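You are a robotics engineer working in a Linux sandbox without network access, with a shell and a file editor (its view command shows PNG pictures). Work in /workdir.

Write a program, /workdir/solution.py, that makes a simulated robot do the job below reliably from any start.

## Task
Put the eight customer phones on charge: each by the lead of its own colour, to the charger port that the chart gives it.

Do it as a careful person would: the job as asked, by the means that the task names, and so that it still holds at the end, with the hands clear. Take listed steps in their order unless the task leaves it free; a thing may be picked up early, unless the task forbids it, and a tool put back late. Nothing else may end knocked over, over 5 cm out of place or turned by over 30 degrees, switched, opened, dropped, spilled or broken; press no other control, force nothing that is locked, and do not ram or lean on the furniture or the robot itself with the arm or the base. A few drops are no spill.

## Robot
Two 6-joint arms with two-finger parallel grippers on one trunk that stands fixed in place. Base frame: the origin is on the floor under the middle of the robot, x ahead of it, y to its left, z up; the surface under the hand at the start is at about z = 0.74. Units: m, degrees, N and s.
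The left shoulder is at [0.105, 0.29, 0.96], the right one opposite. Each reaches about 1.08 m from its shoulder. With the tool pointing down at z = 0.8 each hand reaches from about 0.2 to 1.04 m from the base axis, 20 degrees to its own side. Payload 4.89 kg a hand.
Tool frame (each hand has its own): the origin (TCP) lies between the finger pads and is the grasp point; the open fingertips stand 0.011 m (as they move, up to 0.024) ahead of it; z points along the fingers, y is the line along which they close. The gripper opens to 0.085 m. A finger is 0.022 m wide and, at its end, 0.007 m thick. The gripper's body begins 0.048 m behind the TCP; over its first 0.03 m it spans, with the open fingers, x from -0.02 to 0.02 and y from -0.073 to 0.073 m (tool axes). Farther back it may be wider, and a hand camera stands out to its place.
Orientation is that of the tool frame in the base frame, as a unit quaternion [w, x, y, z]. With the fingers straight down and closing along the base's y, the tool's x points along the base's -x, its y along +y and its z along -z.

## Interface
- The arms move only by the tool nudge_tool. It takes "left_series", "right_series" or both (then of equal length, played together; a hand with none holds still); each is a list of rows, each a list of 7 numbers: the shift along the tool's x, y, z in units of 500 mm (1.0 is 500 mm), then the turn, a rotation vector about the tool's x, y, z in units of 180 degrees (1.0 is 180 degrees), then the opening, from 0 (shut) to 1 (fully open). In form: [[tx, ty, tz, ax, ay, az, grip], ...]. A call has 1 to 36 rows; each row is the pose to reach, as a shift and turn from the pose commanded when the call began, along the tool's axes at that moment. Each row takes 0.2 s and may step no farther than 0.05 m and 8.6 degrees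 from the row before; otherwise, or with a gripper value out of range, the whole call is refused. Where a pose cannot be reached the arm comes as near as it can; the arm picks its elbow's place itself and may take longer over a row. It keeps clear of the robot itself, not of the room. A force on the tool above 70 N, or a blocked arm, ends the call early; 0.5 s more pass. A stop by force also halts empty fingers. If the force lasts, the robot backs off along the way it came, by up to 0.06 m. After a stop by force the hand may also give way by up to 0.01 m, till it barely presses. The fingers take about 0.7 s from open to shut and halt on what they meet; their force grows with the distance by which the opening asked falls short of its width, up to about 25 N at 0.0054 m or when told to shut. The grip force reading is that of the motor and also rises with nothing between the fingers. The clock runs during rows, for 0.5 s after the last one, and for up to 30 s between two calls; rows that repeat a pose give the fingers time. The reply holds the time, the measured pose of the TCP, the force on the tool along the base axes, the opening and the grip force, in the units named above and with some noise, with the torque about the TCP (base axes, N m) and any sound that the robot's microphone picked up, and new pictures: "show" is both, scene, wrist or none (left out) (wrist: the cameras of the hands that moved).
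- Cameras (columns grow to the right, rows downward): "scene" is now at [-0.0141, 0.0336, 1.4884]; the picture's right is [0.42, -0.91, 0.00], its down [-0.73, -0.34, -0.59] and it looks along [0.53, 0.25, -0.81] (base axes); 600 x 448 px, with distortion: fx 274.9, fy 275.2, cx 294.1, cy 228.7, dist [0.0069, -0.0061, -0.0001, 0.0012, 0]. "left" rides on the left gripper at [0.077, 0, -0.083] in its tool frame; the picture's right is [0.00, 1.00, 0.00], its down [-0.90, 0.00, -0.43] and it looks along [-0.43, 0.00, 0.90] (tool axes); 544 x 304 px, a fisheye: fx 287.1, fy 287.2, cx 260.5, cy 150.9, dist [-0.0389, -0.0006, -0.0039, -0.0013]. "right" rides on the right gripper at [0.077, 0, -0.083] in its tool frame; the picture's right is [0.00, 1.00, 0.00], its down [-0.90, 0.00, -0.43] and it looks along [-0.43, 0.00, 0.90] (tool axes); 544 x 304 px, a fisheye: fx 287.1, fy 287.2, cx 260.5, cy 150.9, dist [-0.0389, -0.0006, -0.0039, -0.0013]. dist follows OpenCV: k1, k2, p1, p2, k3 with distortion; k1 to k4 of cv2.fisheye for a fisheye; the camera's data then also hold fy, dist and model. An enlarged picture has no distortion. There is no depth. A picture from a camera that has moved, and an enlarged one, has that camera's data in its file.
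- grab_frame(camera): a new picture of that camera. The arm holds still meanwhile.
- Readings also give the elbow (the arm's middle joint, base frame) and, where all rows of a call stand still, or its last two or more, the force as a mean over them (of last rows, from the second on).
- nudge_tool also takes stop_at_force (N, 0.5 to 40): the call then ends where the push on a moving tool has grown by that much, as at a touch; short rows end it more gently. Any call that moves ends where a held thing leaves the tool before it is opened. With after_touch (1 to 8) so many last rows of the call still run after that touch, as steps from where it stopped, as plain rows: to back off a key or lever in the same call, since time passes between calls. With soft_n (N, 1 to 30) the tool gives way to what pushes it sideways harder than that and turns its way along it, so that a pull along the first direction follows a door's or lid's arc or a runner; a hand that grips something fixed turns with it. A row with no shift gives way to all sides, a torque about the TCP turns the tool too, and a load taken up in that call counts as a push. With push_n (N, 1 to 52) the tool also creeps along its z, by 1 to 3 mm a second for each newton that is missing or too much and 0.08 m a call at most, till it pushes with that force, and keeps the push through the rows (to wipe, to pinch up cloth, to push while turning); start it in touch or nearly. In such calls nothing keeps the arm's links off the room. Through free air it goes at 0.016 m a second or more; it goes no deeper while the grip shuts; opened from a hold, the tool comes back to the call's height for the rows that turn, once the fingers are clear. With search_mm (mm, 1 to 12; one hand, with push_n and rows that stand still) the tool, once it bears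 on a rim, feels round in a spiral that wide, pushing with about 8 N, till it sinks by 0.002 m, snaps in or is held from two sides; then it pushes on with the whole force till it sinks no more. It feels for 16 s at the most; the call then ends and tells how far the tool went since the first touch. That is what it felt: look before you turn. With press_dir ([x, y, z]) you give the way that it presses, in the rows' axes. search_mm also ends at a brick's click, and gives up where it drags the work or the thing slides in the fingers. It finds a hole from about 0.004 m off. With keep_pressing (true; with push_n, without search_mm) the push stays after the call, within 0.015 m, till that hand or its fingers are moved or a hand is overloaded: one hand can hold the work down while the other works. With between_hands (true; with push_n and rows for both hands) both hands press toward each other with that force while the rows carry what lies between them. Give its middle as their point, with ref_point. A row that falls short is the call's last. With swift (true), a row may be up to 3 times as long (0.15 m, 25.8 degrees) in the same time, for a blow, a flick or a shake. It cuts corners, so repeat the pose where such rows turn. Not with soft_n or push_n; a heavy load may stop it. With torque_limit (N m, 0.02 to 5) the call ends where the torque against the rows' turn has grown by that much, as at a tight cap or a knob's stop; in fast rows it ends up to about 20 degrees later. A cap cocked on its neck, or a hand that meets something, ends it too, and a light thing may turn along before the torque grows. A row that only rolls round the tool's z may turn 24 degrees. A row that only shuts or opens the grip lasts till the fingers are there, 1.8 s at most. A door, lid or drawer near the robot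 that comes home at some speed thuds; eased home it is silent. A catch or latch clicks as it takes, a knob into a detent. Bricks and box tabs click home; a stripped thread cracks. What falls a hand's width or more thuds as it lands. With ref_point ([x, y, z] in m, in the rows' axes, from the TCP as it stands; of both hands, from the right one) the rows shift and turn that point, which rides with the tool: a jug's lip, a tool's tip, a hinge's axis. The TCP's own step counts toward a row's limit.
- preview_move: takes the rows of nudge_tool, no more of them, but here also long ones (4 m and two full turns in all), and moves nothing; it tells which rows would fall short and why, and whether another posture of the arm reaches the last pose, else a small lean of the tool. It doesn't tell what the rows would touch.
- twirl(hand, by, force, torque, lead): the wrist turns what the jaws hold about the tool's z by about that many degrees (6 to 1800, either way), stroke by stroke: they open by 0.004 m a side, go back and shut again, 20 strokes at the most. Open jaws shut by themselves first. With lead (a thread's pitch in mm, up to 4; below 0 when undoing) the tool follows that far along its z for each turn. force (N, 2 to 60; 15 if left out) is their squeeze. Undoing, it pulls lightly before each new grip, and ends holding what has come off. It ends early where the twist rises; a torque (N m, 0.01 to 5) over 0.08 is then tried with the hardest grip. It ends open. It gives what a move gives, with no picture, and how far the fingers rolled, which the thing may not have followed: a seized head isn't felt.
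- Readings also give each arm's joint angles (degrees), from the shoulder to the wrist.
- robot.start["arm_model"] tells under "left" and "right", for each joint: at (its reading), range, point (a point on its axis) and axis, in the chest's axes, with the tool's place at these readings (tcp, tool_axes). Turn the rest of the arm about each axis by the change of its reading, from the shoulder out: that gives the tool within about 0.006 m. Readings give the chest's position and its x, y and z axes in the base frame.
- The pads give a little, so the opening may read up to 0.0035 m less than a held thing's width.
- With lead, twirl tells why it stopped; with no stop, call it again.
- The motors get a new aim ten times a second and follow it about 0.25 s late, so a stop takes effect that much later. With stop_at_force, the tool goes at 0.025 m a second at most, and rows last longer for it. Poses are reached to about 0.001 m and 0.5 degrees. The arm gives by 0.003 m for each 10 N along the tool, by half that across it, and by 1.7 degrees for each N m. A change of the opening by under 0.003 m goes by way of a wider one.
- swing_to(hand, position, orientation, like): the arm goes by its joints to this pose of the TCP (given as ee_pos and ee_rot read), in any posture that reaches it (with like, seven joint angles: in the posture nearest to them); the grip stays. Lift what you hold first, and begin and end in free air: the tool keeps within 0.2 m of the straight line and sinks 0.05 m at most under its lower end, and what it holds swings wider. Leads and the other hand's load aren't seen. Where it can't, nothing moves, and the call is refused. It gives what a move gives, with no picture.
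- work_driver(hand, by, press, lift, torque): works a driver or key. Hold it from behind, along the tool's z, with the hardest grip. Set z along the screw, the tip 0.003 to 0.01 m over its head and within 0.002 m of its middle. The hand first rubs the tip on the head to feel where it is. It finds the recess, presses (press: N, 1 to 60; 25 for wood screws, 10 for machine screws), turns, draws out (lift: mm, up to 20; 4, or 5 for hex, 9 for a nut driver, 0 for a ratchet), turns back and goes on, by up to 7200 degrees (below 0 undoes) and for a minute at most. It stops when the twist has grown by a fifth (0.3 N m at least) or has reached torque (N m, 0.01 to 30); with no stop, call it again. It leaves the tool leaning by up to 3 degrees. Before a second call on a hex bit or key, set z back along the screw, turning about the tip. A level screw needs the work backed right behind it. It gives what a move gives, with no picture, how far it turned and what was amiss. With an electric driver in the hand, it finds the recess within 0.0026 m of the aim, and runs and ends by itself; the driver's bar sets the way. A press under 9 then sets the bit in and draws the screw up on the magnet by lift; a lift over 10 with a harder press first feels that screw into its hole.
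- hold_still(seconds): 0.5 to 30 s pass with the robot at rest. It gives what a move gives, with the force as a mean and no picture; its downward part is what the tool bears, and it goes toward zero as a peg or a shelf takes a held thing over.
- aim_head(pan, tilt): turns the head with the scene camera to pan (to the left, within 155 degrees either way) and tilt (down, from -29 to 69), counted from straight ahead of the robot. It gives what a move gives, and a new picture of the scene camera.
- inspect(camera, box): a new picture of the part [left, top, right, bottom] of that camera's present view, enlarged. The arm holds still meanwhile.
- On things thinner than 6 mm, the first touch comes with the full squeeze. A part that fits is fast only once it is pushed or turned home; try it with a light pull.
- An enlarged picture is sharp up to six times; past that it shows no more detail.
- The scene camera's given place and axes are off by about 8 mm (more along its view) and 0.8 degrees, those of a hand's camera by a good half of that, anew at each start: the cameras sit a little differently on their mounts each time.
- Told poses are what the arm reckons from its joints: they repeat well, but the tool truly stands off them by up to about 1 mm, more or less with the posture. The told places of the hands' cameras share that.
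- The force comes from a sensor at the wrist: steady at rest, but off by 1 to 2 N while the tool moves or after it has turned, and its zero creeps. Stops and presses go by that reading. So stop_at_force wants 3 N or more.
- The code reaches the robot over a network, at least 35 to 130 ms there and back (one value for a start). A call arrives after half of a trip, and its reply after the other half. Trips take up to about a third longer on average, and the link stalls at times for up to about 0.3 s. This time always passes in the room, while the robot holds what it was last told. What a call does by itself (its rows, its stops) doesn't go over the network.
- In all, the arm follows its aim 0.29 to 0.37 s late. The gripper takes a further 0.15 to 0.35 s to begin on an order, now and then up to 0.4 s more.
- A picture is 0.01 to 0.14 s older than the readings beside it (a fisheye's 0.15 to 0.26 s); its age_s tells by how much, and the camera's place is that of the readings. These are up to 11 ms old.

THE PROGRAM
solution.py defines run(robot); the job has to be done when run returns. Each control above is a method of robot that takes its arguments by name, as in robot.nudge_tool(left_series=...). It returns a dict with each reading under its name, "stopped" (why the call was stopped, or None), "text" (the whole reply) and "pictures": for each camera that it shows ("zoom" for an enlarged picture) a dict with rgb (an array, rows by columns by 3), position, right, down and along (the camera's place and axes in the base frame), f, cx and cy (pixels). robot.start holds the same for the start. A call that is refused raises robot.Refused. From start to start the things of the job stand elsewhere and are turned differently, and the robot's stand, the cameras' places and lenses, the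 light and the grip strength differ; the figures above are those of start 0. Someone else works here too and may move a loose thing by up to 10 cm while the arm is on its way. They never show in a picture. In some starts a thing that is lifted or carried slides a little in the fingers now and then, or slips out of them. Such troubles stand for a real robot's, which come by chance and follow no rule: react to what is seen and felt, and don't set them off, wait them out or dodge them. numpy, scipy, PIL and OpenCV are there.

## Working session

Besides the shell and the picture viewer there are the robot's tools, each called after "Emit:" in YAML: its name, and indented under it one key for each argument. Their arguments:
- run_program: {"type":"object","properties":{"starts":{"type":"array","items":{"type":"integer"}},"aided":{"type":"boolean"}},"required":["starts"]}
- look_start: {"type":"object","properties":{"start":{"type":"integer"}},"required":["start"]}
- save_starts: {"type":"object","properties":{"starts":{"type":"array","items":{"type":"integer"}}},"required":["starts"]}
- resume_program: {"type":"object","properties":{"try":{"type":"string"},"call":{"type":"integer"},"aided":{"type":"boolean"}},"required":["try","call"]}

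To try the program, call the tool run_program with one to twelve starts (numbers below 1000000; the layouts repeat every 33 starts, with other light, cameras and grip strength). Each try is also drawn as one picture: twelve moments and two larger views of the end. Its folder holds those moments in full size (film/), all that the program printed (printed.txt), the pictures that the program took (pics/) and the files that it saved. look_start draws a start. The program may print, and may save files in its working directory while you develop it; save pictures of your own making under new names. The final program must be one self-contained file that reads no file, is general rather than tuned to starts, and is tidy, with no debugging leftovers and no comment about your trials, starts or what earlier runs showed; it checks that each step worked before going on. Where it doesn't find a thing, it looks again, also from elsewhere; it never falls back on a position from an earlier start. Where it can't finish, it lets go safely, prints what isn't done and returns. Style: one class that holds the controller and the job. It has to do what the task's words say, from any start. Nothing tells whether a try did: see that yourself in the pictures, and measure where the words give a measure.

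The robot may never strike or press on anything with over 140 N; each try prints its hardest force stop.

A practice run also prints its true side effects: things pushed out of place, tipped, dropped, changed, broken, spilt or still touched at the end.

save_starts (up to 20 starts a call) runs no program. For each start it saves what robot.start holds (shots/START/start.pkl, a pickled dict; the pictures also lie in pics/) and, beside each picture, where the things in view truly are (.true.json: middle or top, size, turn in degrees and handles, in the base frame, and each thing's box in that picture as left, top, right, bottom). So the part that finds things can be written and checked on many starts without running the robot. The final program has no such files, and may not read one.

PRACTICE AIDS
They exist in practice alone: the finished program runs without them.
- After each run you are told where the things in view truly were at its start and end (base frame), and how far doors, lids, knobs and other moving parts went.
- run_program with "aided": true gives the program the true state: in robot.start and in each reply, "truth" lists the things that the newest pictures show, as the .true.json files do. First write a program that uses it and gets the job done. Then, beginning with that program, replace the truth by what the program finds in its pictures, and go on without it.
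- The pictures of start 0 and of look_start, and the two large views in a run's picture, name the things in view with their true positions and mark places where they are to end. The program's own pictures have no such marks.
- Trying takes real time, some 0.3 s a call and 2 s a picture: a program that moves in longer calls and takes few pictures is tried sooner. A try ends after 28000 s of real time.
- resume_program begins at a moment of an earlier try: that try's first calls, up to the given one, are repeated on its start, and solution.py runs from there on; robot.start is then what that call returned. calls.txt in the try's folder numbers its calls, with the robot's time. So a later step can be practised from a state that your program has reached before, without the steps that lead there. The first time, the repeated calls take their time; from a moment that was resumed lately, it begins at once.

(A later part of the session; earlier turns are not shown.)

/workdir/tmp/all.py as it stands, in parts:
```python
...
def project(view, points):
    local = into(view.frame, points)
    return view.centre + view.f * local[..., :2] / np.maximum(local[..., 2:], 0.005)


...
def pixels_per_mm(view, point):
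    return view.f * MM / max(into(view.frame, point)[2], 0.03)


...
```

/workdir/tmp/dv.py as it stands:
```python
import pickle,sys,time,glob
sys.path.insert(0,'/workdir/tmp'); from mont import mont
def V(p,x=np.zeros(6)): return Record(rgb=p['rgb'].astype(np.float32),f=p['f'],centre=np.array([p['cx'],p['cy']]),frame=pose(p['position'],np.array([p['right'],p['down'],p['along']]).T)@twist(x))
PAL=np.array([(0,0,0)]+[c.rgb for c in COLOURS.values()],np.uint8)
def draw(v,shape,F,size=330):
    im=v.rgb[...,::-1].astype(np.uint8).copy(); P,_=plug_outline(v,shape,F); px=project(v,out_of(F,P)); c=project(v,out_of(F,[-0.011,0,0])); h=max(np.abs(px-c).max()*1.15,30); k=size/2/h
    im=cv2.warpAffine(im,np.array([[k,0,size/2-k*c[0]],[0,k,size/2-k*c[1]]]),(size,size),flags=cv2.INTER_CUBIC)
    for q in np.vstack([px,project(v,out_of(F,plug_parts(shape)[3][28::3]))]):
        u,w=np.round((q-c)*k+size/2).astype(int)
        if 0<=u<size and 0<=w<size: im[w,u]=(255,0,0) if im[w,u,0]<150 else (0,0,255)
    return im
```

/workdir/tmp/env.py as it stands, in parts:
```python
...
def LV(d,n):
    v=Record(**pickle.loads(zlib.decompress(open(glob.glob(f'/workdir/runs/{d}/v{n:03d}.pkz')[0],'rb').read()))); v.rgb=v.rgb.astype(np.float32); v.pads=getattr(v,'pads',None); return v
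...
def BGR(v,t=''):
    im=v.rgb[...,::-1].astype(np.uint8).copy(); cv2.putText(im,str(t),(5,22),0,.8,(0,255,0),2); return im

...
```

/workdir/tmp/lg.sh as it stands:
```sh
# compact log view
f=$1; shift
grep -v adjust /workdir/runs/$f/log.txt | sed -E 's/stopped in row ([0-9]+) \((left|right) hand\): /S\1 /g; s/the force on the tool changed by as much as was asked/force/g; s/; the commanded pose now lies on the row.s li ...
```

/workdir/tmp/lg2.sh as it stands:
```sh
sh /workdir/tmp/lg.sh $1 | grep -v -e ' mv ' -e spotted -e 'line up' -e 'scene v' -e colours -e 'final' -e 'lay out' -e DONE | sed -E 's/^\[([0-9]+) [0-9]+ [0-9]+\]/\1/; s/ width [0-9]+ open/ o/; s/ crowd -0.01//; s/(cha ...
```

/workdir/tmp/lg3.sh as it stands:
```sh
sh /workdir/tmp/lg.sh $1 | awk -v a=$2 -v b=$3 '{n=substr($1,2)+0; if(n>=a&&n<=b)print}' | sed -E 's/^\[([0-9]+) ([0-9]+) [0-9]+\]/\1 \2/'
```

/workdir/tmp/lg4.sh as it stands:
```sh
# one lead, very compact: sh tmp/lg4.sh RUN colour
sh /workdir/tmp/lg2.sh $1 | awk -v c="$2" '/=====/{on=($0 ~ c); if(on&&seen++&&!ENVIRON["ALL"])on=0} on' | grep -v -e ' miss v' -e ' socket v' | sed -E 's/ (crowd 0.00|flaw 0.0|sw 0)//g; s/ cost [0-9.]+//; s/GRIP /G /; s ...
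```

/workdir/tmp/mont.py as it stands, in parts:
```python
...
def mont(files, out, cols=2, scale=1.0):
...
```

Emit:
run_program:
  starts: [183,223,251,252,257,260,233,234,240,244,246,248]

```text
start 183: the program ran to its end; ended at 983 s after 533 calls; force stops 0; side effects: none; picture: runs/018_start183/film.png
truly, at the start (base frame, m): red lead middle [0.776, 0.45, 0.742]; red phone plug middle [0.782, 0.349, 0.744], turned 84.0 degrees; blue lead middle [0.701, 0.504, 0.742]; blue charger plug middle [0.702, 0.403, 0.744], turned 11.0 degrees; blue phone plug middle [0.739, 0.411, 0.744], turned 99.0 degrees; yellow lead middle [0.627, 0.552, 0.742]; yellow charger plug middle [0.567, 0.47, 0.744], turned -26.0 degrees; yellow phone plug middle [0.601, 0.453, 0.745], turned -68.0 degrees; green lead middle [0.489, 0.552, 0.742]; green charger plug middle [0.462, 0.454, 0.744], turned -5.0 degrees; green phone plug middle [0.5, 0.451, 0.744], turned 89.0 degrees; white lead middle [0.371, 0.021, 0.742]; white charger plug middle [0.408, 0.115, 0.744], turned -32.0 degrees; white phone plug middle [0.44, 0.094, 0.744], turned 49.0 degrees; orange lead middle [0.593, -0.082, 0.742]; orange charger plug middle [0.554, 0.011, 0.744], turned 12.0 degrees
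truly, at the end (base frame, m): red lead middle [0.6, 0.382, 0.861]; red charger plug middle [0.528, 0.329, 0.814], turned -90.0 degrees; red phone plug middle [0.638, 0.373, 0.893], turned 92.0 degrees; blue lead middle [0.616, 0.327, 0.878]; blue charger plug middle [0.528, 0.359, 0.813], turned -90.0 degrees; blue phone plug middle [0.638, 0.339, 0.897], turned -91.0 degrees; yellow lead middle [0.578, 0.321, 0.869]; yellow charger plug middle [0.528, 0.269, 0.814], turned -90.0 degrees; yellow phone plug middle [0.638, 0.305, 0.873], turned 42.0 degrees; green lead middle [0.558, 0.316, 0.903]; green charger plug middle [0.528, 0.299, 0.814], turned -90.0 degrees; green phone plug middle [0.638, 0.271, 0.893], turned 91.0 degrees; white lead middle [0.606, 0.207, 0.876]; white charger plug middle [0.528, 0.179, 0.814], turned 90.0 degrees; white phone plug middle [0.638, 0.237, 0.897], turned -90.0 degrees; orange lead middle [0.573, 0.214, 0.866]
All eight phones are on charge.
END seated 16 pics 143 real 1683 lay:blph lay:puph lay:piph lay:piph lay:piph lay:piph lay:piph |983|

start 223: the program ran to its end; ended at 911 s after 481 calls; force stops 0; side effects: none; picture: runs/018_start223/film.png
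truly, at the start (base frame, m): red lead middle [0.793, 0.502, 0.743]; red charger plug middle [0.725, 0.421, 0.745], turned -30.0 degrees; red phone plug middle [0.788, 0.4, 0.744], turned 9.0 degrees; blue lead middle [0.736, 0.439, 0.742]; blue charger plug middle [0.717, 0.337, 0.744], turned 1.0 degrees; blue phone plug middle [0.758, 0.343, 0.744], turned 131.0 degrees; yellow lead middle [0.407, 0.436, 0.744]; yellow charger plug middle [0.455, 0.348, 0.744], turned 37.0 degrees; yellow phone plug middle [0.485, 0.368, 0.745], turned -141.0 degrees; green lead middle [0.379, 0.446, 0.744]; green charger plug middle [0.339, 0.353, 0.745], turned -8.0 degrees; green phone plug middle [0.378, 0.344, 0.745], turned -102.0 degrees; white lead middle [0.334, 0.005, 0.742]; white charger plug middle [0.357, 0.103, 0.744], turned -24.0 degrees; white phone plug middle [0.392, 0.087, 0.744], turned 57.0 degrees; orange lead middle [0.676, -0.047, 0.76]
truly, at the end (base frame, m): red lead middle [0.623, 0.281, 0.878]; red charger plug middle [0.528, 0.279, 0.814], turned -91.0 degrees; red phone plug middle [0.638, 0.321, 0.893], turned -90.0 degrees; blue lead middle [0.62, 0.319, 0.866]; blue charger plug middle [0.528, 0.309, 0.814], turned -90.0 degrees; blue phone plug middle [0.638, 0.289, 0.897], turned -91.0 degrees; yellow lead middle [0.613, 0.216, 0.877]; yellow charger plug middle [0.528, 0.219, 0.814], turned 90.0 degrees; yellow phone plug middle [0.638, 0.256, 0.873], turned -77.0 degrees; green lead middle [0.596, 0.274, 0.887]; green charger plug middle [0.528, 0.249, 0.814], turned 91.0 degrees; green phone plug middle [0.637, 0.221, 0.893], turned -93.0 degrees; white lead middle [0.578, 0.149, 0.875]; white charger plug middle [0.528, 0.129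, 0.814], turned 90.0 degrees; white phone plug middle [0.638, 0.187, 0.897], turned -92.0 degrees; orange lead middle [0.586, 0.142, 0.865]
The blue lead: it has shifted in the fingers.
The white lead: it has shifted in the fingers.
All eight phones are on charge.
END seated 16 pics 124 real 1576 T:it_has_shifted_in lay:blph CABLE:yech lay:yeca lay:yeph RIDER:grch T:it_has_shifted_in |911|

start 251: the program ran to its end; ended at 774 s after 397 calls; force stops 0; side effects: none; picture: runs/018_start251/film.png
truly, at the start (base frame, m): red lead middle [0.881, 0.553, 0.742]; red charger plug middle [0.854, 0.456, 0.744], turned -5.0 degrees; red phone plug middle [0.892, 0.453, 0.744], turned 87.0 degrees; blue lead middle [0.813, 0.617, 0.742]; blue charger plug middle [0.792, 0.518, 0.744], turned -1.0 degrees; blue phone plug middle [0.83, 0.517, 0.744], turned 87.0 degrees; yellow lead middle [0.58, 0.459, 0.742]; yellow charger plug middle [0.523, 0.375, 0.744], turned -23.0 degrees; yellow phone plug middle [0.558, 0.359, 0.745], turned -65.0 degrees; green lead middle [0.53, 0.607, 0.742]; green charger plug middle [0.489, 0.514, 0.744], turned -13.0 degrees; green phone plug middle [0.526, 0.506, 0.744], turned 81.0 degrees; white lead middle [0.602, -0.031, 0.742]; white charger plug middle [0.562, 0.062, 0.744], turned 12.0 degrees; white phone plug middle [0.6, 0.07, 0.744], turned 44.0 degrees; orange lead middle [0.598, 0.115, 0.742]
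truly, at the end (base frame, m): red lead middle [0.7, 0.418, 0.852]; red charger plug middle [0.628, 0.379, 0.814], turned -91.0 degrees; red phone plug middle [0.738, 0.423, 0.893], turned 91.0 degrees; blue lead middle [0.681, 0.404, 0.876]; blue charger plug middle [0.628, 0.409, 0.814], turned -90.0 degrees; blue phone plug middle [0.738, 0.389, 0.899], turned -89.0 degrees; yellow lead middle [0.686, 0.372, 0.865]; yellow charger plug middle [0.629, 0.32, 0.814], turned -91.0 degrees; yellow phone plug middle [0.738, 0.355, 0.873], turned -19.0 degrees; green lead middle [0.683, 0.337, 0.866]; green charger plug middle [0.628, 0.349, 0.813], turned -90.0 degrees; green phone plug middle [0.738, 0.321, 0.893], turned -90.0 degrees; white lead middle [0.674, 0.246, 0.868]; white charger plug middle [0.628, 0.229, 0.814], turned 89.0 degrees; white phone plug middle [0.738, 0.287, 0.897], turned -92.0 degrees; orange lead middle [0.701, 0.312, 0.893]
All eight phones are on charge.
END seated 16 pics 102 real 1358 MISS:rech |774|

start 252: the program ran to its end; ended at 760 s after 416 calls; force stops 0; side effects: none; picture: runs/018_start252/film.png
truly, at the start (base frame, m): red lead middle [0.798, 0.646, 0.742]; red charger plug middle [0.721, 0.581, 0.744], turned -39.0 degrees; red phone plug middle [0.751, 0.557, 0.744], turned 105.0 degrees; blue lead middle [0.691, 0.569, 0.742]; blue charger plug middle [0.724, 0.502, 0.744], turned -6.0 degrees; blue phone plug middle [0.762, 0.498, 0.744], turned 156.0 degrees; yellow lead middle [0.57, 0.667, 0.742]; yellow charger plug middle [0.53, 0.574, 0.744], turned -12.0 degrees; yellow phone plug middle [0.567, 0.564, 0.745], turned -55.0 degrees; green lead middle [0.405, 0.631, 0.742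]; green charger plug middle [0.398, 0.53, 0.744], turned 7.0 degrees; green phone plug middle [0.436, 0.535, 0.744], turned 100.0 degrees; white lead middle [0.406, 0.112, 0.742]; white charger plug middle [0.452, 0.202, 0.744], turned -38.0 degrees; white phone plug middle [0.481, 0.179, 0.744], turned 44.0 degrees; orange lead middle [0.662, 0.075, 0.743]
truly, at the end (base frame, m): red lead middle [0.603, 0.484, 0.857]; red charger plug middle [0.528, 0.431, 0.814], turned -90.0 degrees; red phone plug middle [0.638, 0.473, 0.893], turned 93.0 degrees; blue lead middle [0.609, 0.483, 0.883]; blue charger plug middle [0.528, 0.459, 0.813], turned -89.0 degrees; blue phone plug middle [0.638, 0.439, 0.897], turned 89.0 degrees; yellow lead middle [0.589, 0.423, 0.861]; yellow charger plug middle [0.529, 0.368, 0.814], turned -90.0 degrees; yellow phone plug middle [0.638, 0.405, 0.873], turned 50.0 degrees; green lead middle [0.551, 0.404, 0.895]; green charger plug middle [0.528, 0.399, 0.813], turned -90.0 degrees; green phone plug middle [0.638, 0.371, 0.893], turned 93.0 degrees; white lead middle [0.575, 0.342, 0.881]; white charger plug middle [0.528, 0.279, 0.813], turned 88.0 degrees; white phone plug middle [0.638, 0.337, 0.897], turned 92.0 degrees; orange lead middle [0.607, 0.322, 0.849]
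All eight phones are on charge.
END seated 16 pics 108 real 1301 |760|

start 257: the program ran to its end; ended at 1234 s after 625 calls; force stops 0; side effects: none; picture: runs/018_start257/film.png
truly, at the start (base frame, m): red lead middle [0.789, 0.47, 0.742]; red charger plug middle [0.789, 0.369, 0.744], turned 11.0 degrees; red phone plug middle [0.826, 0.376, 0.744], turned 102.0 degrees; blue lead middle [0.666, 0.521, 0.742]; blue charger plug middle [0.643, 0.423, 0.744], turned -2.0 degrees; blue phone plug middle [0.681, 0.421, 0.744], turned 86.0 degrees; yellow lead middle [0.49, 0.492, 0.742]; yellow charger plug middle [0.512, 0.393, 0.744], turned 23.0 degrees; yellow phone plug middle [0.547, 0.407, 0.745], turned -19.0 degrees; green lead middle [0.379, 0.416, 0.742]; green charger plug middle [0.371, 0.316, 0.744], turned 6.0 degrees; green phone plug middle [0.409, 0.32, 0.744], turned 100.0 degrees; white lead middle [0.454, -0.132, 0.742]; white charger plug middle [0.456, -0.031, 0.744], turned -12.0 degrees; white phone plug middle [0.493, -0.039, 0.744], turned 70.0 degrees; orange lead middle [0.57, -0.105, 0.742]
truly, at the end (base frame, m): red lead middle [0.613, 0.322, 0.884]; red charger plug middle [0.528, 0.279, 0.814], turned -90.0 degrees; red phone plug middle [0.637, 0.323, 0.893], turned 93.0 degrees; blue lead middle [0.562, 0.295, 0.879]; blue charger plug middle [0.527, 0.31, 0.815], turned -90.0 degrees; blue phone plug middle [0.638, 0.289, 0.897], turned 93.0 degrees; yellow lead middle [0.56, 0.266, 0.871]; yellow charger plug middle [0.528, 0.219, 0.814], turned -89.0 degrees; yellow phone plug middle [0.638, 0.255, 0.873], turned 43.0 degrees; green lead middle [0.582, 0.23, 0.867]; green charger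 plug middle [0.528, 0.249, 0.813], turned -89.0 degrees; green phone plug middle [0.639, 0.221, 0.893], turned 91.0 degrees; white lead middle [0.575, 0.144, 0.874]; white charger plug middle [0.529, 0.129, 0.814], turned 90.0 degrees; white phone plug middle [0.637, 0.187, 0.897], turned -89.0 degrees; orange lead middle [0.569, 0.153, 0.869]
The purple lead: the arm did not arrive (stopped in row 18 (left hand): the held thing left the tool; the commanded pose is now the measured one).
The purple lead: it has shifted in the fingers.
The pink lead: a plug was heard to come out.
The purple lead has come out of the charger.
The purple lead has come out of the phone.
The purple lead: the fingers did not close on it.
All eight phones are on charge.
END seated 16 pics 172 real 2062 T:the_arm_did_not T:it_has_shifted_in lay:puph T:a_plug_was_heard CABLE:puch T:the_fingers_did_not CABLE:puch lay:puca |1234|

start 260: the program ran to its end; ended at 755 s after 394 calls; force stops 0; side effects: none; picture: runs/018_start260/film.png
truly, at the start (base frame, m): red lead middle [0.833, 0.518, 0.742]; blue lead middle [0.692, 0.691, 0.742]; blue charger plug middle [0.684, 0.593, 0.744], turned 23.0 degrees; blue phone plug middle [0.719, 0.608, 0.744], turned 170.0 degrees; yellow lead middle [0.549, 0.632, 0.742]; yellow charger plug middle [0.564, 0.532, 0.744], turned 19.0 degrees; yellow phone plug middle [0.6, 0.543, 0.745], turned -23.0 degrees; green lead middle [0.425, 0.634, 0.742]; green charger plug middle [0.432, 0.533, 0.744], turned 15.0 degrees; green phone plug middle [0.468, 0.543, 0.744], turned 108.0 degrees; white lead middle [0.475, 0.045, 0.742]; white charger plug middle [0.486, 0.145, 0.744], turned -17.0 degrees; white phone plug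 middle [0.522, 0.134, 0.744], turned 65.0 degrees; orange lead middle [0.683, 0.087, 0.743]; orange charger plug middle [0.617, 0.164, 0.744], turned 29.0 degrees; orange phone plug middle [0.651, 0.182, 0.745], turned 28.0 degrees
truly, at the end (base frame, m): red lead middle [0.651, 0.498, 0.871]; red charger plug middle [0.578, 0.43, 0.814], turned -89.0 degrees; red phone plug middle [0.688, 0.473, 0.893], turned -90.0 degrees; blue lead middle [0.633, 0.428, 0.868]; blue charger plug middle [0.578, 0.459, 0.813], turned -89.0 degrees; blue phone plug middle [0.688, 0.439, 0.897], turned -91.0 degrees; yellow lead middle [0.613, 0.411, 0.861]; yellow charger plug middle [0.578, 0.37, 0.814], turned -90.0 degrees; yellow phone plug middle [0.689, 0.405, 0.873], turned 42.0 degrees; green lead middle [0.606, 0.393, 0.889]; green charger plug middle [0.578, 0.399, 0.814], turned -89.0 degrees; green phone plug middle [0.689, 0.371, 0.893], turned 88.0 degrees; white lead middle [0.615, 0.338, 0.884]; white charger plug middle [0.578, 0.279, 0.814], turned 91.0 degrees; white phone plug middle [0.688, 0.337, 0.897], turned 92.0 degrees; orange lead middle [0.657, 0.339, 0.885]
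All eight phones are on charge.
END seated 16 pics 108 real 1285 lay:reph |755|

start 233: the program ran to its end; ended at 786 s after 410 calls; force stops 0; side effects: none; picture: runs/018_start233/film.png
truly, at the start (base frame, m): red lead middle [0.862, 0.517, 0.744]; red charger plug middle [0.856, 0.417, 0.745], turned 7.0 degrees; red phone plug middle [0.894, 0.422, 0.744], turned 33.0 degrees; blue lead middle [0.813, 0.479, 0.742]; blue charger plug middle [0.747, 0.402, 0.744], turned -30.0 degrees; blue phone plug middle [0.78, 0.384, 0.744], turned 74.0 degrees; yellow lead middle [0.632, 0.483, 0.742]; yellow charger plug middle [0.622, 0.382, 0.744], turned 6.0 degrees; yellow phone plug middle [0.66, 0.384, 0.745], turned -37.0 degrees; green lead middle [0.479, 0.368, 0.742]; green charger plug middle [0.444, 0.273, 0.744], turned -9.0 degrees; green phone plug middle [0.482, 0.267, 0.744], turned 84.0 degrees; white lead middle [0.483, 0.023, 0.742]; white charger plug middle [0.512, 0.12, 0.744], turned -28.0 degrees; white phone plug middle [0.546, 0.102, 0.744], turned 54.0 degrees; orange lead middle [0.658, -0.081, 0.742]
truly, at the end (base frame, m): red lead middle [0.716, 0.32, 0.866]; red charger plug middle [0.629, 0.279, 0.814], turned -90.0 degrees; red phone plug middle [0.733, 0.329, 0.895], turned 90.0 degrees; blue lead middle [0.695, 0.334, 0.879]; blue charger plug middle [0.628, 0.309, 0.814], turned -90.0 degrees; blue phone plug middle [0.738, 0.289, 0.897], turned 90.0 degrees; yellow lead middle [0.724, 0.248, 0.861]; yellow charger plug middle [0.628, 0.219, 0.814], turned -89.0 degrees; yellow phone plug middle [0.738, 0.255, 0.873], turned 44.0 degrees; green lead middle [0.656, 0.232, 0.884]; green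 charger plug middle [0.628, 0.249, 0.814], turned -90.0 degrees; green phone plug middle [0.738, 0.221, 0.893], turned 92.0 degrees; white lead middle [0.675, 0.146, 0.865]; white charger plug middle [0.629, 0.127, 0.814], turned 90.0 degrees; white phone plug middle [0.738, 0.187, 0.897], turned -88.0 degrees; orange lead middle [0.687, 0.141, 0.871]
All eight phones are on charge.
END seated 16 pics 114 real 1334 lay:blph |786|

start 234: the program ran to its end; ended at 1122 s after 568 calls; force stops 0; side effects: none; picture: runs/018_start234/film.png
truly, at the start (base frame, m): red lead middle [0.889, 0.466, 0.743]; red charger plug middle [0.861, 0.369, 0.744], turned -5.0 degrees; red phone plug middle [0.899, 0.365, 0.744], turned 130.0 degrees; blue lead middle [0.858, 0.509, 0.743]; blue charger plug middle [0.784, 0.438, 0.744], turned -37.0 degrees; blue phone plug middle [0.814, 0.421, 0.745], turned -127.0 degrees; yellow lead middle [0.767, 0.494, 0.742]; yellow charger plug middle [0.694, 0.424, 0.744], turned -36.0 degrees; yellow phone plug middle [0.724, 0.401, 0.745], turned -128.0 degrees; green lead middle [0.577, 0.373, 0.742]; green charger plug middle [0.545, 0.277, 0.744], turned -7.0 degrees; green phone plug middle [0.583, 0.272, 0.744], turned 86.0 degrees; white lead middle [0.587, -0.078, 0.742]; white charger plug middle [0.518, -0.005, 0.744], turned 32.0 degrees; white phone plug middle [0.55, 0.015, 0.744], turned 114.0 degrees; orange lead middle [0.763, -0.057, 0.742]
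truly, at the end (base frame, m): red lead middle [0.755, 0.315, 0.882]; red charger plug middle [0.679, 0.278, 0.814], turned -90.0 degrees; red phone plug middle [0.789, 0.325, 0.894], turned -90.0 degrees; blue lead middle [0.742, 0.271, 0.871]; blue charger plug middle [0.678, 0.309, 0.814], turned -88.0 degrees; blue phone plug middle [0.788, 0.289, 0.897], turned -87.0 degrees; yellow lead middle [0.748, 0.27, 0.879]; yellow charger plug middle [0.678, 0.219, 0.813], turned -90.0 degrees; yellow phone plug middle [0.788, 0.254, 0.873], turned -21.0 degrees; green lead middle [0.708, 0.243, 0.885]; green charger plug middle [0.677, 0.249, 0.814], turned -90.0 degrees; green phone plug middle [0.788, 0.221, 0.893], turned 91.0 degrees; white lead middle [0.728, 0.147, 0.865]; white charger plug middle [0.679, 0.128, 0.814], turned 89.0 degrees; white phone plug middle [0.788, 0.187, 0.897], turned -92.0 degrees; orange lead middle [0.718, 0.158, 0.866]
The blue lead: no free way for the arm.
The blue lead: no free way for the arm.
The orange lead: the arm did not arrive (stopped in row 7 (left hand): the held thing left the tool; the commanded pose is now the measured one).
The orange lead: it has shifted in the fingers.
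All eight phones are on charge.
END seated 16 pics 143 real 1923 T:no_free_way_for T:no_free_way_for T:the_arm_did_not T:it_has_shifted_in lay:puph |1122|

start 240: the program ran to its end; ended at 924 s after 468 calls; force stops 0; side effects: none; picture: runs/018_start240/film.png
truly, at the start (base frame, m): red lead middle [0.766, 0.581, 0.742]; red charger plug middle [0.78, 0.485, 0.744], turned 20.0 degrees; red phone plug middle [0.805, 0.488, 0.744], turned 110.0 degrees; blue lead middle [0.693, 0.535, 0.742]; blue charger plug middle [0.687, 0.436, 0.744], turned 5.0 degrees; blue phone plug middle [0.722, 0.437, 0.744], turned 133.0 degrees; yellow lead middle [0.612, 0.583, 0.742]; yellow charger plug middle [0.586, 0.485, 0.744], turned 5.0 degrees; yellow phone plug middle [0.624, 0.487, 0.745], turned -169.0 degrees; green lead middle [0.442, 0.527, 0.742]; green charger plug middle [0.406, 0.432, 0.744], turned -10.0 degrees; green phone plug middle [0.443, 0.426, 0.744], turned 83.0 degrees; white lead middle [0.433, 0.101, 0.742]; white charger plug middle [0.474, 0.193, 0.744], turned -35.0 degrees; white phone plug middle [0.505, 0.171, 0.744], turned 47.0 degrees; orange lead middle [0.556, -0.012, 0.742]
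truly, at the end (base frame, m): red lead middle [0.652, 0.383, 0.876]; red charger plug middle [0.578, 0.329, 0.814], turned -90.0 degrees; red phone plug middle [0.688, 0.373, 0.893], turned 93.0 degrees; blue lead middle [0.604, 0.351, 0.881]; blue charger plug middle [0.578, 0.359, 0.814], turned -89.0 degrees; blue phone plug middle [0.688, 0.339, 0.897], turned 93.0 degrees; yellow lead middle [0.626, 0.313, 0.855]; yellow charger plug middle [0.579, 0.27, 0.814], turned -90.0 degrees; yellow phone plug middle [0.688, 0.306, 0.873], turned 65.0 degrees; green lead middle [0.632, 0.325, 0.9]; green charger plug middle [0.578, 0.299, 0.814], turned -89.0 degrees; green phone plug middle [0.688, 0.271, 0.893], turned -94.0 degrees; white lead middle [0.629, 0.195, 0.864]; white charger plug middle [0.579, 0.178, 0.814], turned 89.0 degrees; white phone plug middle [0.688, 0.237, 0.897], turned -89.0 degrees; orange lead middle [0.611, 0.221, 0.874]
The green lead: its plug did not go into the socket.
The white lead: the arm did not arrive (stopped in row 7 (left hand): the held thing left the tool; the commanded pose is now the measured one).
All eight phones are on charge.
END seated 16 pics 116 real 1653 MISS:yech MISS:grph T:its_plug_did_not lay:grph T:the_arm_did_not |923|

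start 244: the program ran to its end; ended at 845 s after 444 calls; force stops 0; side effects: none; picture: runs/018_start244/film.png
truly, at the start (base frame, m): red lead middle [0.761, 0.561, 0.742]; red charger plug middle [0.785, 0.463, 0.744], turned 25.0 degrees; red phone plug middle [0.819, 0.479, 0.744], turned 116.0 degrees; blue lead middle [0.703, 0.531, 0.742]; blue charger plug middle [0.703, 0.43, 0.744], turned 11.0 degrees; blue phone plug middle [0.74, 0.437, 0.744], turned 99.0 degrees; yellow lead middle [0.593, 0.522, 0.742]; yellow charger plug middle [0.621, 0.424, 0.744], turned 26.0 degrees; yellow phone plug middle [0.655, 0.44, 0.745], turned -16.0 degrees; green lead middle [0.503, 0.555, 0.742]; green charger plug middle [0.44, 0.476, 0.744], turned -28.0 degrees; green phone plug middle [0.474, 0.458, 0.744], turned 65.0 degrees; white lead middle [0.544, -0.006, 0.743]; white charger plug middle [0.477, 0.068, 0.744], turned 31.0 degrees; white phone plug middle [0.509, 0.089, 0.744], turned -163.0 degrees; orange lead middle [0.576, -0.089, 0.742]
truly, at the end (base frame, m): red lead middle [0.671, 0.366, 0.874]; red charger plug middle [0.579, 0.33, 0.814], turned -90.0 degrees; red phone plug middle [0.688, 0.373, 0.893], turned 92.0 degrees; blue lead middle [0.627, 0.356, 0.872]; blue charger plug middle [0.578, 0.359, 0.814], turned -89.0 degrees; blue phone plug middle [0.688, 0.339, 0.897], turned -91.0 degrees; yellow lead middle [0.612, 0.317, 0.879]; yellow charger plug middle [0.579, 0.269, 0.814], turned -91.0 degrees; yellow phone plug middle [0.688, 0.305, 0.873], turned 41.0 degrees; green lead middle [0.625, 0.276, 0.867]; green charger plug middle [0.578, 0.299, 0.814], turned -90.0 degrees; green phone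 plug middle [0.687, 0.27, 0.894], turned -89.0 degrees; white lead middle [0.617, 0.239, 0.882]; white charger plug middle [0.578, 0.179, 0.814], turned 90.0 degrees; white phone plug middle [0.688, 0.237, 0.897], turned 91.0 degrees; orange lead middle [0.667, 0.209, 0.873]
The white lead: it has shifted in the fingers.
All eight phones are on charge.
END seated 16 pics 110 real 1515 lay:whph MISS:whph T:it_has_shifted_in lay:whph |845|

start 246: the program ran to its end; ended at 1251 s after 627 calls; force stops 0; side effects: none; picture: runs/018_start246/film.png
truly, at the start (base frame, m): red lead middle [0.778, 0.583, 0.742]; red charger plug middle [0.727, 0.497, 0.745], turned -20.0 degrees; red phone plug middle [0.762, 0.484, 0.744], turned 80.0 degrees; blue lead middle [0.685, 0.48, 0.743]; blue charger plug middle [0.73, 0.424, 0.744], turned 1.0 degrees; blue phone plug middle [0.768, 0.425, 0.744], turned 142.0 degrees; yellow lead middle [0.601, 0.518, 0.742]; yellow charger plug middle [0.635, 0.423, 0.744], turned 30.0 degrees; yellow phone plug middle [0.669, 0.441, 0.745], turned -57.0 degrees; green lead middle [0.453, 0.541, 0.742]; green charger plug middle [0.448, 0.44, 0.744], turned 9.0 degrees; green phone plug middle [0.486, 0.446, 0.744], turned 102.0 degrees; white lead middle [0.433, -0.006, 0.742]; white charger plug middle [0.402, 0.09, 0.744], turned 7.0 degrees; white phone plug middle [0.439, 0.095, 0.744], turned 89.0 degrees; orange lead middle [0.546, -0.065, 0.743]
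truly, at the end (base frame, m): red lead middle [0.596, 0.364, 0.851]; red charger plug middle [0.529, 0.329, 0.814], turned -90.0 degrees; red phone plug middle [0.638, 0.373, 0.893], turned 91.0 degrees; blue lead middle [0.572, 0.378, 0.873]; blue charger plug middle [0.528, 0.359, 0.814], turned -90.0 degrees; blue phone plug middle [0.639, 0.339, 0.897], turned -91.0 degrees; yellow lead middle [0.595, 0.244, 0.879]; yellow charger plug middle [0.528, 0.269, 0.814], turned 90.0 degrees; yellow phone plug middle [0.637, 0.305, 0.873], turned -164.0 degrees; green lead middle [0.587, 0.323, 0.9]; green charger plug middle [0.528, 0.299, 0.814], turned -90.0 degrees; green phone plug middle [0.638, 0.271, 0.893], turned 88.0 degrees; white lead middle [0.574, 0.196, 0.869]; white charger plug middle [0.529, 0.179, 0.814], turned 90.0 degrees; white phone plug middle [0.637, 0.237, 0.897], turned -92.0 degrees; orange lead middle [0.573, 0.193, 0.858]
The blue lead: its plug did not go into the socket.
The blue lead: the fingers did not close on it.
The yellow lead: the arm did not arrive (stopped in row 1 (left hand): the held thing left the tool; the commanded pose is now the measured one).
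The yellow lead: its plug did not go into the socket.
The green lead: the arm did not arrive (stopped in row 8 (left hand): the held thing left the tool; the commanded pose is now the measured one).
All eight phones are on charge.
END seated 16 pics 151 real 2328 MISS:rech MISS:blph T:its_plug_did_not lay:blph T:the_fingers_did_not lay:yeph CABLE:yech lay:yeca T:the_arm_did_not MISS:yeph T:its_plug_did_not lay:yeph T:the_arm_did_not lay:grph MISS:grph MISS:puph |1250|

start 248: the program ran to its end; ended at 745 s after 407 calls; force stops 0; side effects: none; picture: runs/018_start248/film.png
truly, at the start (base frame, m): red lead middle [0.834, 0.597, 0.742]; red charger plug middle [0.823, 0.505, 0.744], turned 2.0 degrees; red phone plug middle [0.861, 0.507, 0.744], turned 124.0 degrees; blue lead middle [0.756, 0.542, 0.742]; blue charger plug middle [0.757, 0.441, 0.744], turned 11.0 degrees; blue phone plug middle [0.794, 0.448, 0.744], turned 104.0 degrees; yellow lead middle [0.677, 0.585, 0.742]; yellow charger plug middle [0.653, 0.496, 0.744], turned -15.0 degrees; yellow phone plug middle [0.689, 0.485, 0.745], turned -65.0 degrees; green lead middle [0.572, 0.536, 0.742]; green charger plug middle [0.514, 0.452, 0.744], turned -23.0 degrees; green phone plug middle [0.549, 0.438, 0.744], turned 70.0 degrees; white lead middle [0.546, -0.086, 0.742]; white charger plug middle [0.548, 0.014, 0.744], turned -12.0 degrees; white phone plug middle [0.585, 0.006, 0.744], turned 69.0 degrees; orange lead middle [0.63, -0.051, 0.742]
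truly, at the end (base frame, m): red lead middle [0.717, 0.364, 0.888]; red charger plug middle [0.628, 0.33, 0.814], turned -92.0 degrees; red phone plug middle [0.737, 0.373, 0.893], turned 93.0 degrees; blue lead middle [0.655, 0.348, 0.879]; blue charger plug middle [0.628, 0.359, 0.814], turned -90.0 degrees; blue phone plug middle [0.738, 0.339, 0.897], turned 93.0 degrees; yellow lead middle [0.695, 0.302, 0.847]; yellow charger plug middle [0.629, 0.269, 0.814], turned -91.0 degrees; yellow phone plug middle [0.738, 0.305, 0.873], turned -59.0 degrees; green lead middle [0.677, 0.276, 0.871]; green charger plug middle [0.628, 0.299, 0.813], turned -90.0 degrees; green phone plug middle [0.74, 0.271, 0.894], turned -88.0 degrees; white lead middle [0.676, 0.194, 0.868]; white charger plug middle [0.628, 0.179, 0.814], turned 91.0 degrees; white phone plug middle [0.738, 0.237, 0.897], turned -92.0 degrees; orange lead middle [0.685, 0.187, 0.875]
All eight phones are on charge.
END seated 16 pics 103 real 1319 lay:blph |745|
```

```bash
cd /workdir; ls runs/018_start233 | grep -v pkz; ls runs/018_start233/film; sh tmp/lg4.sh 018_start233 red | tail -22 | cut -c1-230; grep -n "seen" runs/018_start233/log.txt runs/018_start251/log.txt
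```

```text
calls.txt
film
film.png
log.txt
marks.pkl
pics
printed.txt
solution.py
00_0s.png
01_27s.png
02_66s.png
03_99s.png
04_150s.png
05_189s.png
06_266s.png
07_332s.png
08_459s.png
09_572s.png
10_744s.png
11_786s.png
27 ===== red ; sv [-.09 .21] 14 ; sv [.19 .21] 15
35 m17 (230 200 4.0 | -83 2 1) .94 ; G d0 s90 x-1 flaw .5 k1
48 m19 (-246 -82 3.6 | -89 12 -1) .95 ; G d1 s42 x1 k-1
54 hv20 .97 ; T3(1.2) ; sv [-.16 -.02] 21
66 m23 (-144 -19 5.1 | -135 0 46) .94 ; G d1 s42 x1 flaw .5 k46
72 hv24 .92 ; T2(-.4)
runs/018_start233/log.txt:492:[408 782 1329] seen 1.00 0.93 1.00 1.00 1.00 1.00 1.00 1.00 1.00 1.00 1.00 1.00 1.00 1.00 1.00 0.95 v113
runs/018_start251/log.txt:490:[395 771 1354] seen 1.00 1.00 1.00 1.00 1.00 0.82 1.00 0.76 1.00 0.88 1.00 0.79 1.00 1.00 1.00 1.00 v101
```

```bash
cd /workdir && grep -n "scene v" runs/018_start233/log.txt | tr '\n' ' '; cat tmp/t6.py; python tmp/t6.py 3 520 018_start233:25,42,111,112,113,114
```

```text
91:[78 142 222] scene v25 171:[143 271 459] scene v40 231:[190 369 619] scene v50 279:[225 437 732] scene v58 329:[260 506 852] scene v66 376:[297 583 979] scene v75 420:[332 650 1081] scene v83 487:[389 769 1293] scene v97 494:[410 786 1334] final scene v114 exec(open('tmp/env.py').read())
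# python tmp/t6.py cols size RUN:n,n ...   plain views
ims=[]; S=int(sys.argv[2])
for a in sys.argv[3:]:
    d,ns=a.split(':')
    for n in map(int,ns.split(',')):
        v=LV(d,n); im=cv2.resize(v.rgb[...,::-1].astype(np.uint8),(S,S),interpolation=cv2.INTER_CUBIC); cv2.putText(im,d[9:]+':%d'%n,(3,14),0,.5,(0,255,0),1); ims.append(im)
mont(ims,'tmp/a.png',int(sys.argv[1]),1)
```

View /workdir/tmp/a.png

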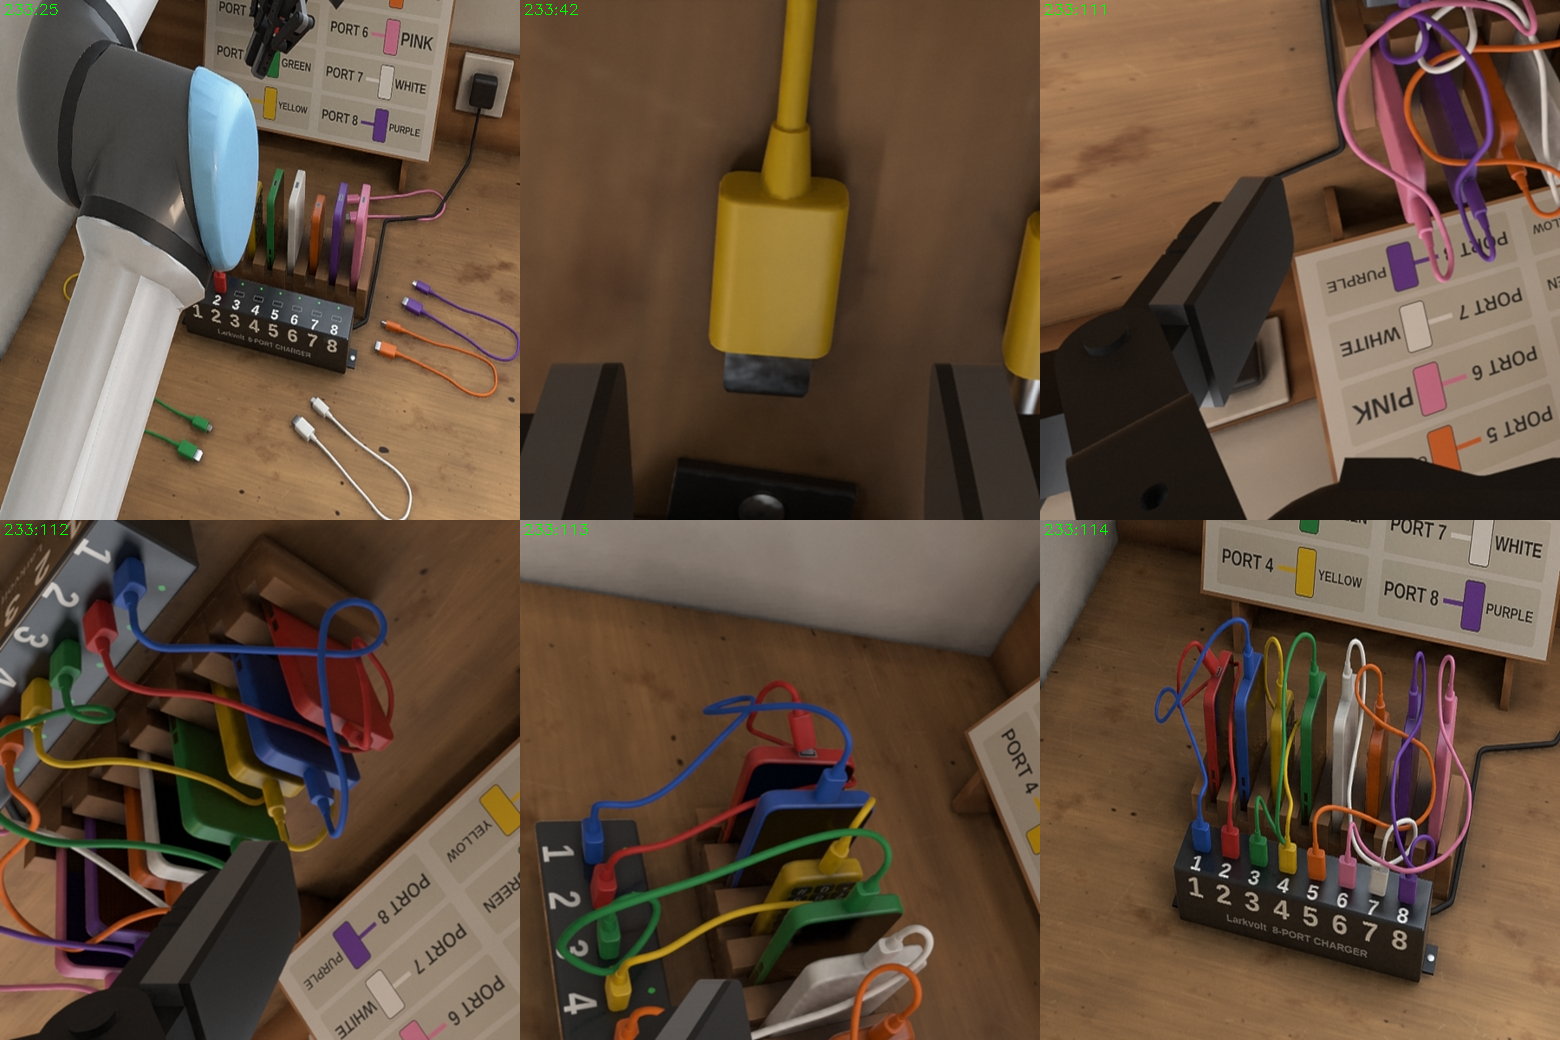

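```bash
cd /workdir && sh tmp/lg3.sh 018_start233 66 79 | cut -c1-260; grep -n -i "sound\|heard\|click\|pop" runs/018_start233/log.txt | grep -v snap | cut -c1-250 | head; cat > tmp/t32.py <<'E'
exec(open('tmp/env.py').read())
# python tmp/t32.py cols x,y,z radius RUN:n,n   crops round a point
ims=[]; P=np.array(eval(sys.argv[2]),float); R=float(sys.argv[3])
for a in sys.argv[4:]:
    d,ns=a.split(':')
    for n in map(int,ns.split(',')):
        v=LV(d,n); p=project(v,P); s=190/(R*1000*pixels_per_mm(v,P))
        im=cv2.warpAffine(v.rgb[...,::-1].astype(np.uint8),np.array([[s,0,190-s*p[0]],[0,s,190-s*p[1]]]),(380,380),flags=cv2.INTER_CUBIC); cv2.putText(im,d[9:]+':%d'%n,(3,14),0,.5,(0,255,0),1); ims.append(im)
mont(ims,'tmp/a.png',int(sys.argv[1]),1)
E
python tmp/t32.py 4 .11,.119,.14 .06 018_start233:24,40,50,58,66,83,113,114
```

```text
66 120 measured [22, 23] (-144.1 -19.2 5.1 | -135 0 46) 0.94
66 120 GRIP phone left direct 1 slope 42 side 1 width 11 open 25 crowd 0.00 flaw 0.5 skew 46 sw 0 cost 1.2
67 122 mv l 2 (-125.4 -0.0 40.7 | 45 48 -0) err [0.3 0.4 0.3] F [-0.3 -0.2 2.7] w 24.7 
68 124 mv l 4 (-125.4 -0.1 24.4 | 45 48 -0) err [0.3 0.3 0. ] F [ 0.5 -0.9 3.6] w 24.7 
69 126 mv l 1 (-125.4 -0.1 24.3 | 45 48 -0) err [ 0.3 0.3 -0.1] F [ 0.5 -0.9 3.5] w 10.6 
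70 127 mv l 3 (-109.1 16.9 64.1 | 45 47 -0) err [-0.2 0.2 0.2] F [ 0.2 -0.5 3.3] w 10.6 
71 132 mv l 22 (132.1 97.1 218.1 | 136 -42 -1) err [-0.4 -0.3 1.7] F [-2.2 0.5 2.3] w 10.6 
72 132 hold v24 (1.2 -0.1 0.2 | 4.3 -1.0 0.2) 0.92 0.92 n3
73 134 mv l 5 (124.9 106.3 176.7 | 141 -43 -0) err [-0.1 -0.2 -0.4] F [-2.3 0.6 2.6] w 10.6 
74 138 mv l 14 (124.9 105.9 168.2 | 141 -43 -1) err [ 0.3 -1.1 7.8] F [-0.8 0.6 1.2] w 10.6 heard: snap S14 force
74 138 PUSH True calls 2 (-0.4 -0.1 0.4 | 0.3 0.2 -0.3)
75 139 mv l 1 (124.6 107.1 167.2 | 140 -43 -0) err [-0.3 1.2 -1. ] F [ 0.1 0.5 -1. ] w 17.5 
76 141 mv l 3 (145.7 87.5 197.6 | 141 -43 -1) err [ 0. -0.7 0.2] F [-0.7 0.3 -1.2] w 17.5 
77 142 mv l 3 (171.2 54.1 266.2 | 132 -32 -2) err [-0. -0.4 0.3] F [-0.7 -0.8 -0.8] w 17.5 
77 142 DONE red
78 142 scene v25
78 142 ===== blue
78 142 spotted v15 w17 0.96(114.8 187.8 5.0 | -120 0 0) 0.89(147.5 168.8 5.0 | -120 0 90)
78 142 spotted v15 w13 0.96(147.7 169.1 5.0 | -120 0 0) 0.69(113.0 190.1 5.0 | -125 0 0) 0.51(167.8 198.6 5.0 | 44 0 90)
78 142 line up blue charger (114.8 187.8 5.0 | -120 0 0)
79 150 mv l 36 (217.8 165.6 79.3 | -106 3 4) err [-0.2 0. 0.4] F [ 7.4 -2. -2.4] w 40.7 
488:[389 769 1293] CHECK pops 0
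```

View /workdir/tmp/a.png

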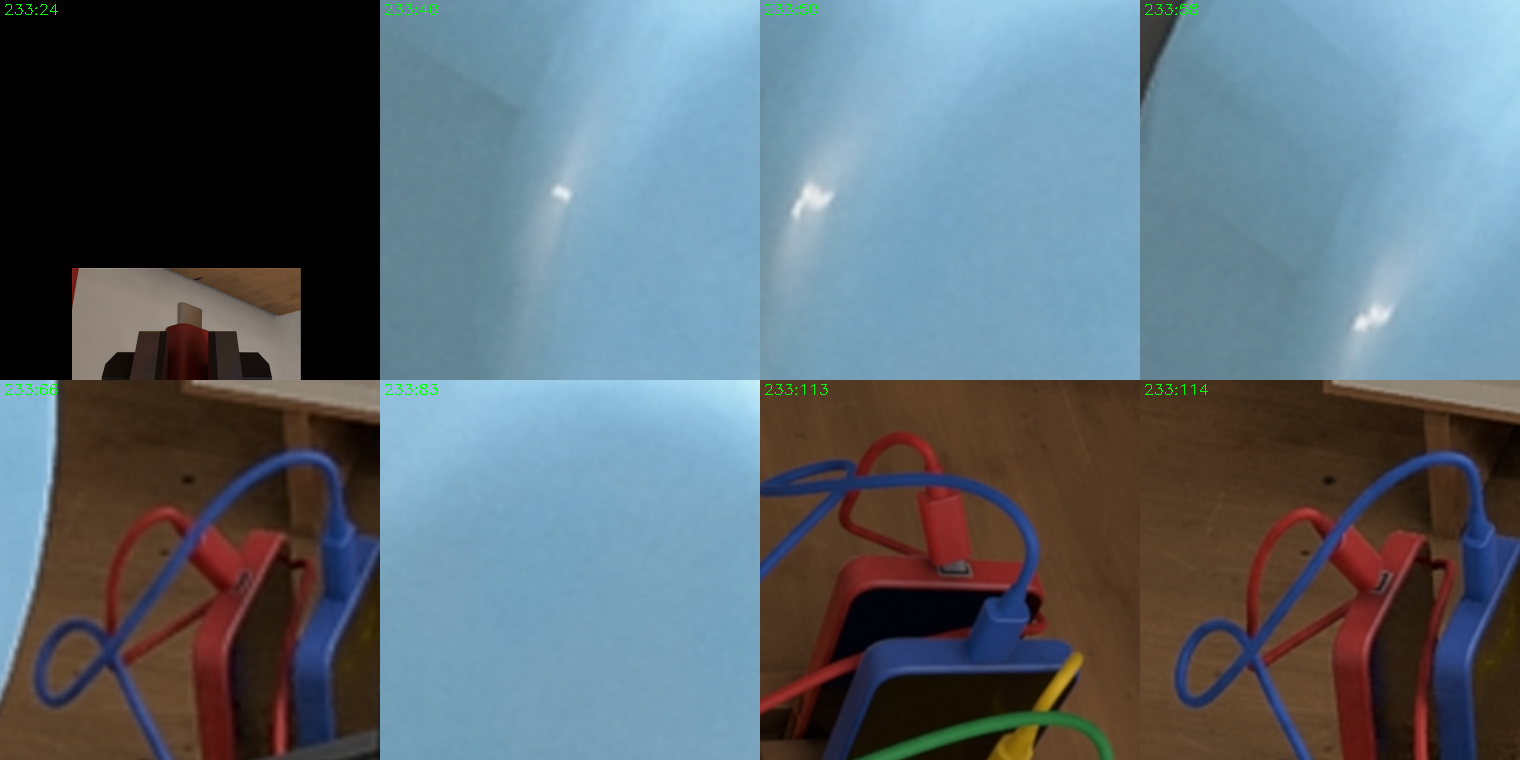

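```bash
cd /workdir && sh tmp/lg3.sh 018_start233 79 104 | cut -c1-200; python - <<'E'
import cv2,numpy as np
exec(open('/workdir/tmp/env.py').read())
ims=[cv2.imread('/workdir/runs/018_start233/film/'+n) for n in ('04_150s.png','05_189s.png','06_266s.png')]
print(ims[0].shape)
ims+=[BGR(LV('018_start233',n),n) for n in (26,27,28)]
mont([cv2.resize(i,(640,480)) for i in ims],'/workdir/tmp/a.png',3,1)
E
```

```text
79 150 mv l 36 (217.8 165.6 79.3 | -106 3 4) err [-0.2 0. 0.4] F [ 7.4 -2. -2.4] w 40.7 
81 153 mv l 6 (121.9 199.6 74.5 | -120 0 -0) err [ 0.1 -0.3 0.7] F [ 9.1 -2.3 -2.6] w 30.8 
82 153 measured [26, 27] (113.7 188.0 4.0 | -120 1 -1) 0.92
82 153 GRIP charger left direct 0 slope 90 side -1 width 17 open 31 crowd 0.00 flaw 0.6 skew -1 sw 0 cost 8.7
83 154 mv l 2 (120.6 199.0 41.4 | -120 1 -0) err [ 0.1 -0.9 1.4] F [ 9. -3.5 0.1] w 30.8 
84 156 mv l 4 (120.9 200.3 25.7 | -120 1 0) err [0.4 0.4 1.7] F [ 9.3 -3.9 3. ] w 30.8 
85 158 mv l 1 (120.6 200.6 24.7 | -120 1 0) err [-0.3 0.3 -1. ] F [ 9.1 -3.7 2. ] w 16.7 
85 158 lay out
86 159 mv l 3 (119.8 200.4 72.8 | -120 1 0) err [-0.5 0.1 -1.9] F [ 7.3 -2.1 -2.7] w 16.7 
88 170 mv l 45 (-227.0 -1.5 34.5 | -92 -0 1) err [-0.6 -0.5 -0.4] F [ 7.2 -1.7 -2.8] w 16.7 
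89 171 mv l 2 (-227.1 -0.7 25.5 | -92 0 1) err [-0.7 0.3 0.6] F [ 7.2 -1.8 -2.1] w 16.7 
90 173 mv l 1 (-227.1 -0.7 25.6 | -92 0 1) err [0. 0. 0.1] F [ 7.2 -1.5 -2.1] w 30.8 
91 174 mv l 3 (-227.0 -0.7 74.5 | -92 -0 1) err [ 0.1 0.3 -0.4] F [ 7. -1.5 -2.6] w 30.8 
91 174 line up blue charger (-226.6 -15.1 4.5 | -92 0 0)
92 179 mv l 22 (-215.1 62.8 93.5 | 33 14 -26) err [ 0.7 0.1 -0.4] F [ 1.7 -1.6 -1.1] w 40.7 
94 182 mv l 10 (-224.8 36.3 63.9 | 88 48 0) err [-0.2 0.1 0.1] F [ 0. -0.8 0.7] w 30.8 
95 182 measured [28, 29] (-225.8 -14.5 3.4 | -89 12 1) 0.96
95 182 GRIP charger left direct 1 slope 42 side 1 width 17 open 31 crowd 0.00 flaw 0.0 skew 1 sw 0 cost 0.6
96 184 mv l 3 (-226.6 8.9 42.2 | 91 36 0) err [-0.3 -0.1 0.3] F [ 0. -0.4 0.1] w 30.8 
97 186 mv l 4 (-226.4 8.5 25.6 | 91 36 0) err [-0.2 -0.5 -0.3] F [ 0.7 -1. 0.3] w 30.8 
98 187 mv l 1 (-226.4 8.5 25.6 | 91 36 0) err [-0.2 -0.5 -0.3] F [ 0.4 -1.1 0.4] w 16.7 
98 187 landing 220
99 189 mv l 3 (-226.7 27.2 69.3 | 91 36 0) err [-0.1 -0.1 -0.2] F [ 0.8 -0.9 -0.3] w 16.7 
100 197 mv l 36 (-42.0 104.4 119.2 | 0 -42 0) err [ 0.1 -0.2 -0.4] F [ 2.6 -1.5 -3. ] w 16.7 
101 197 hold v30 (-0.3 -0.2 0.1 | -0.5 -2.1 0.0) 0.96 0.96 n1
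102 199 mv l 5 (-17.8 104.4 99.6 | -0 -44 0) err [ 0.2 -0.4 -0.5] F [ 2.5 -1. -3. ] w 16.7 
103 202 mv l 15 (-17.7 104.9 92.8 | -0 -44 0) err [ 0. -0.2 11.6] F [ 1.2 -0.2 -0.3] w 16.7 S11 force
104 205 mv l 13 (-17.6 104.8 87.9 | -0 -44 0) err [ 0.1 -0.1 14. ] F [ 1.3 -0.2 2.5] w 16.7 heard: snap S13 force
104 205 PUSH True calls 3 (0.7 -0.0 -0.5 | 0.1 0.2 -0.1)
(400, 640, 3)
```

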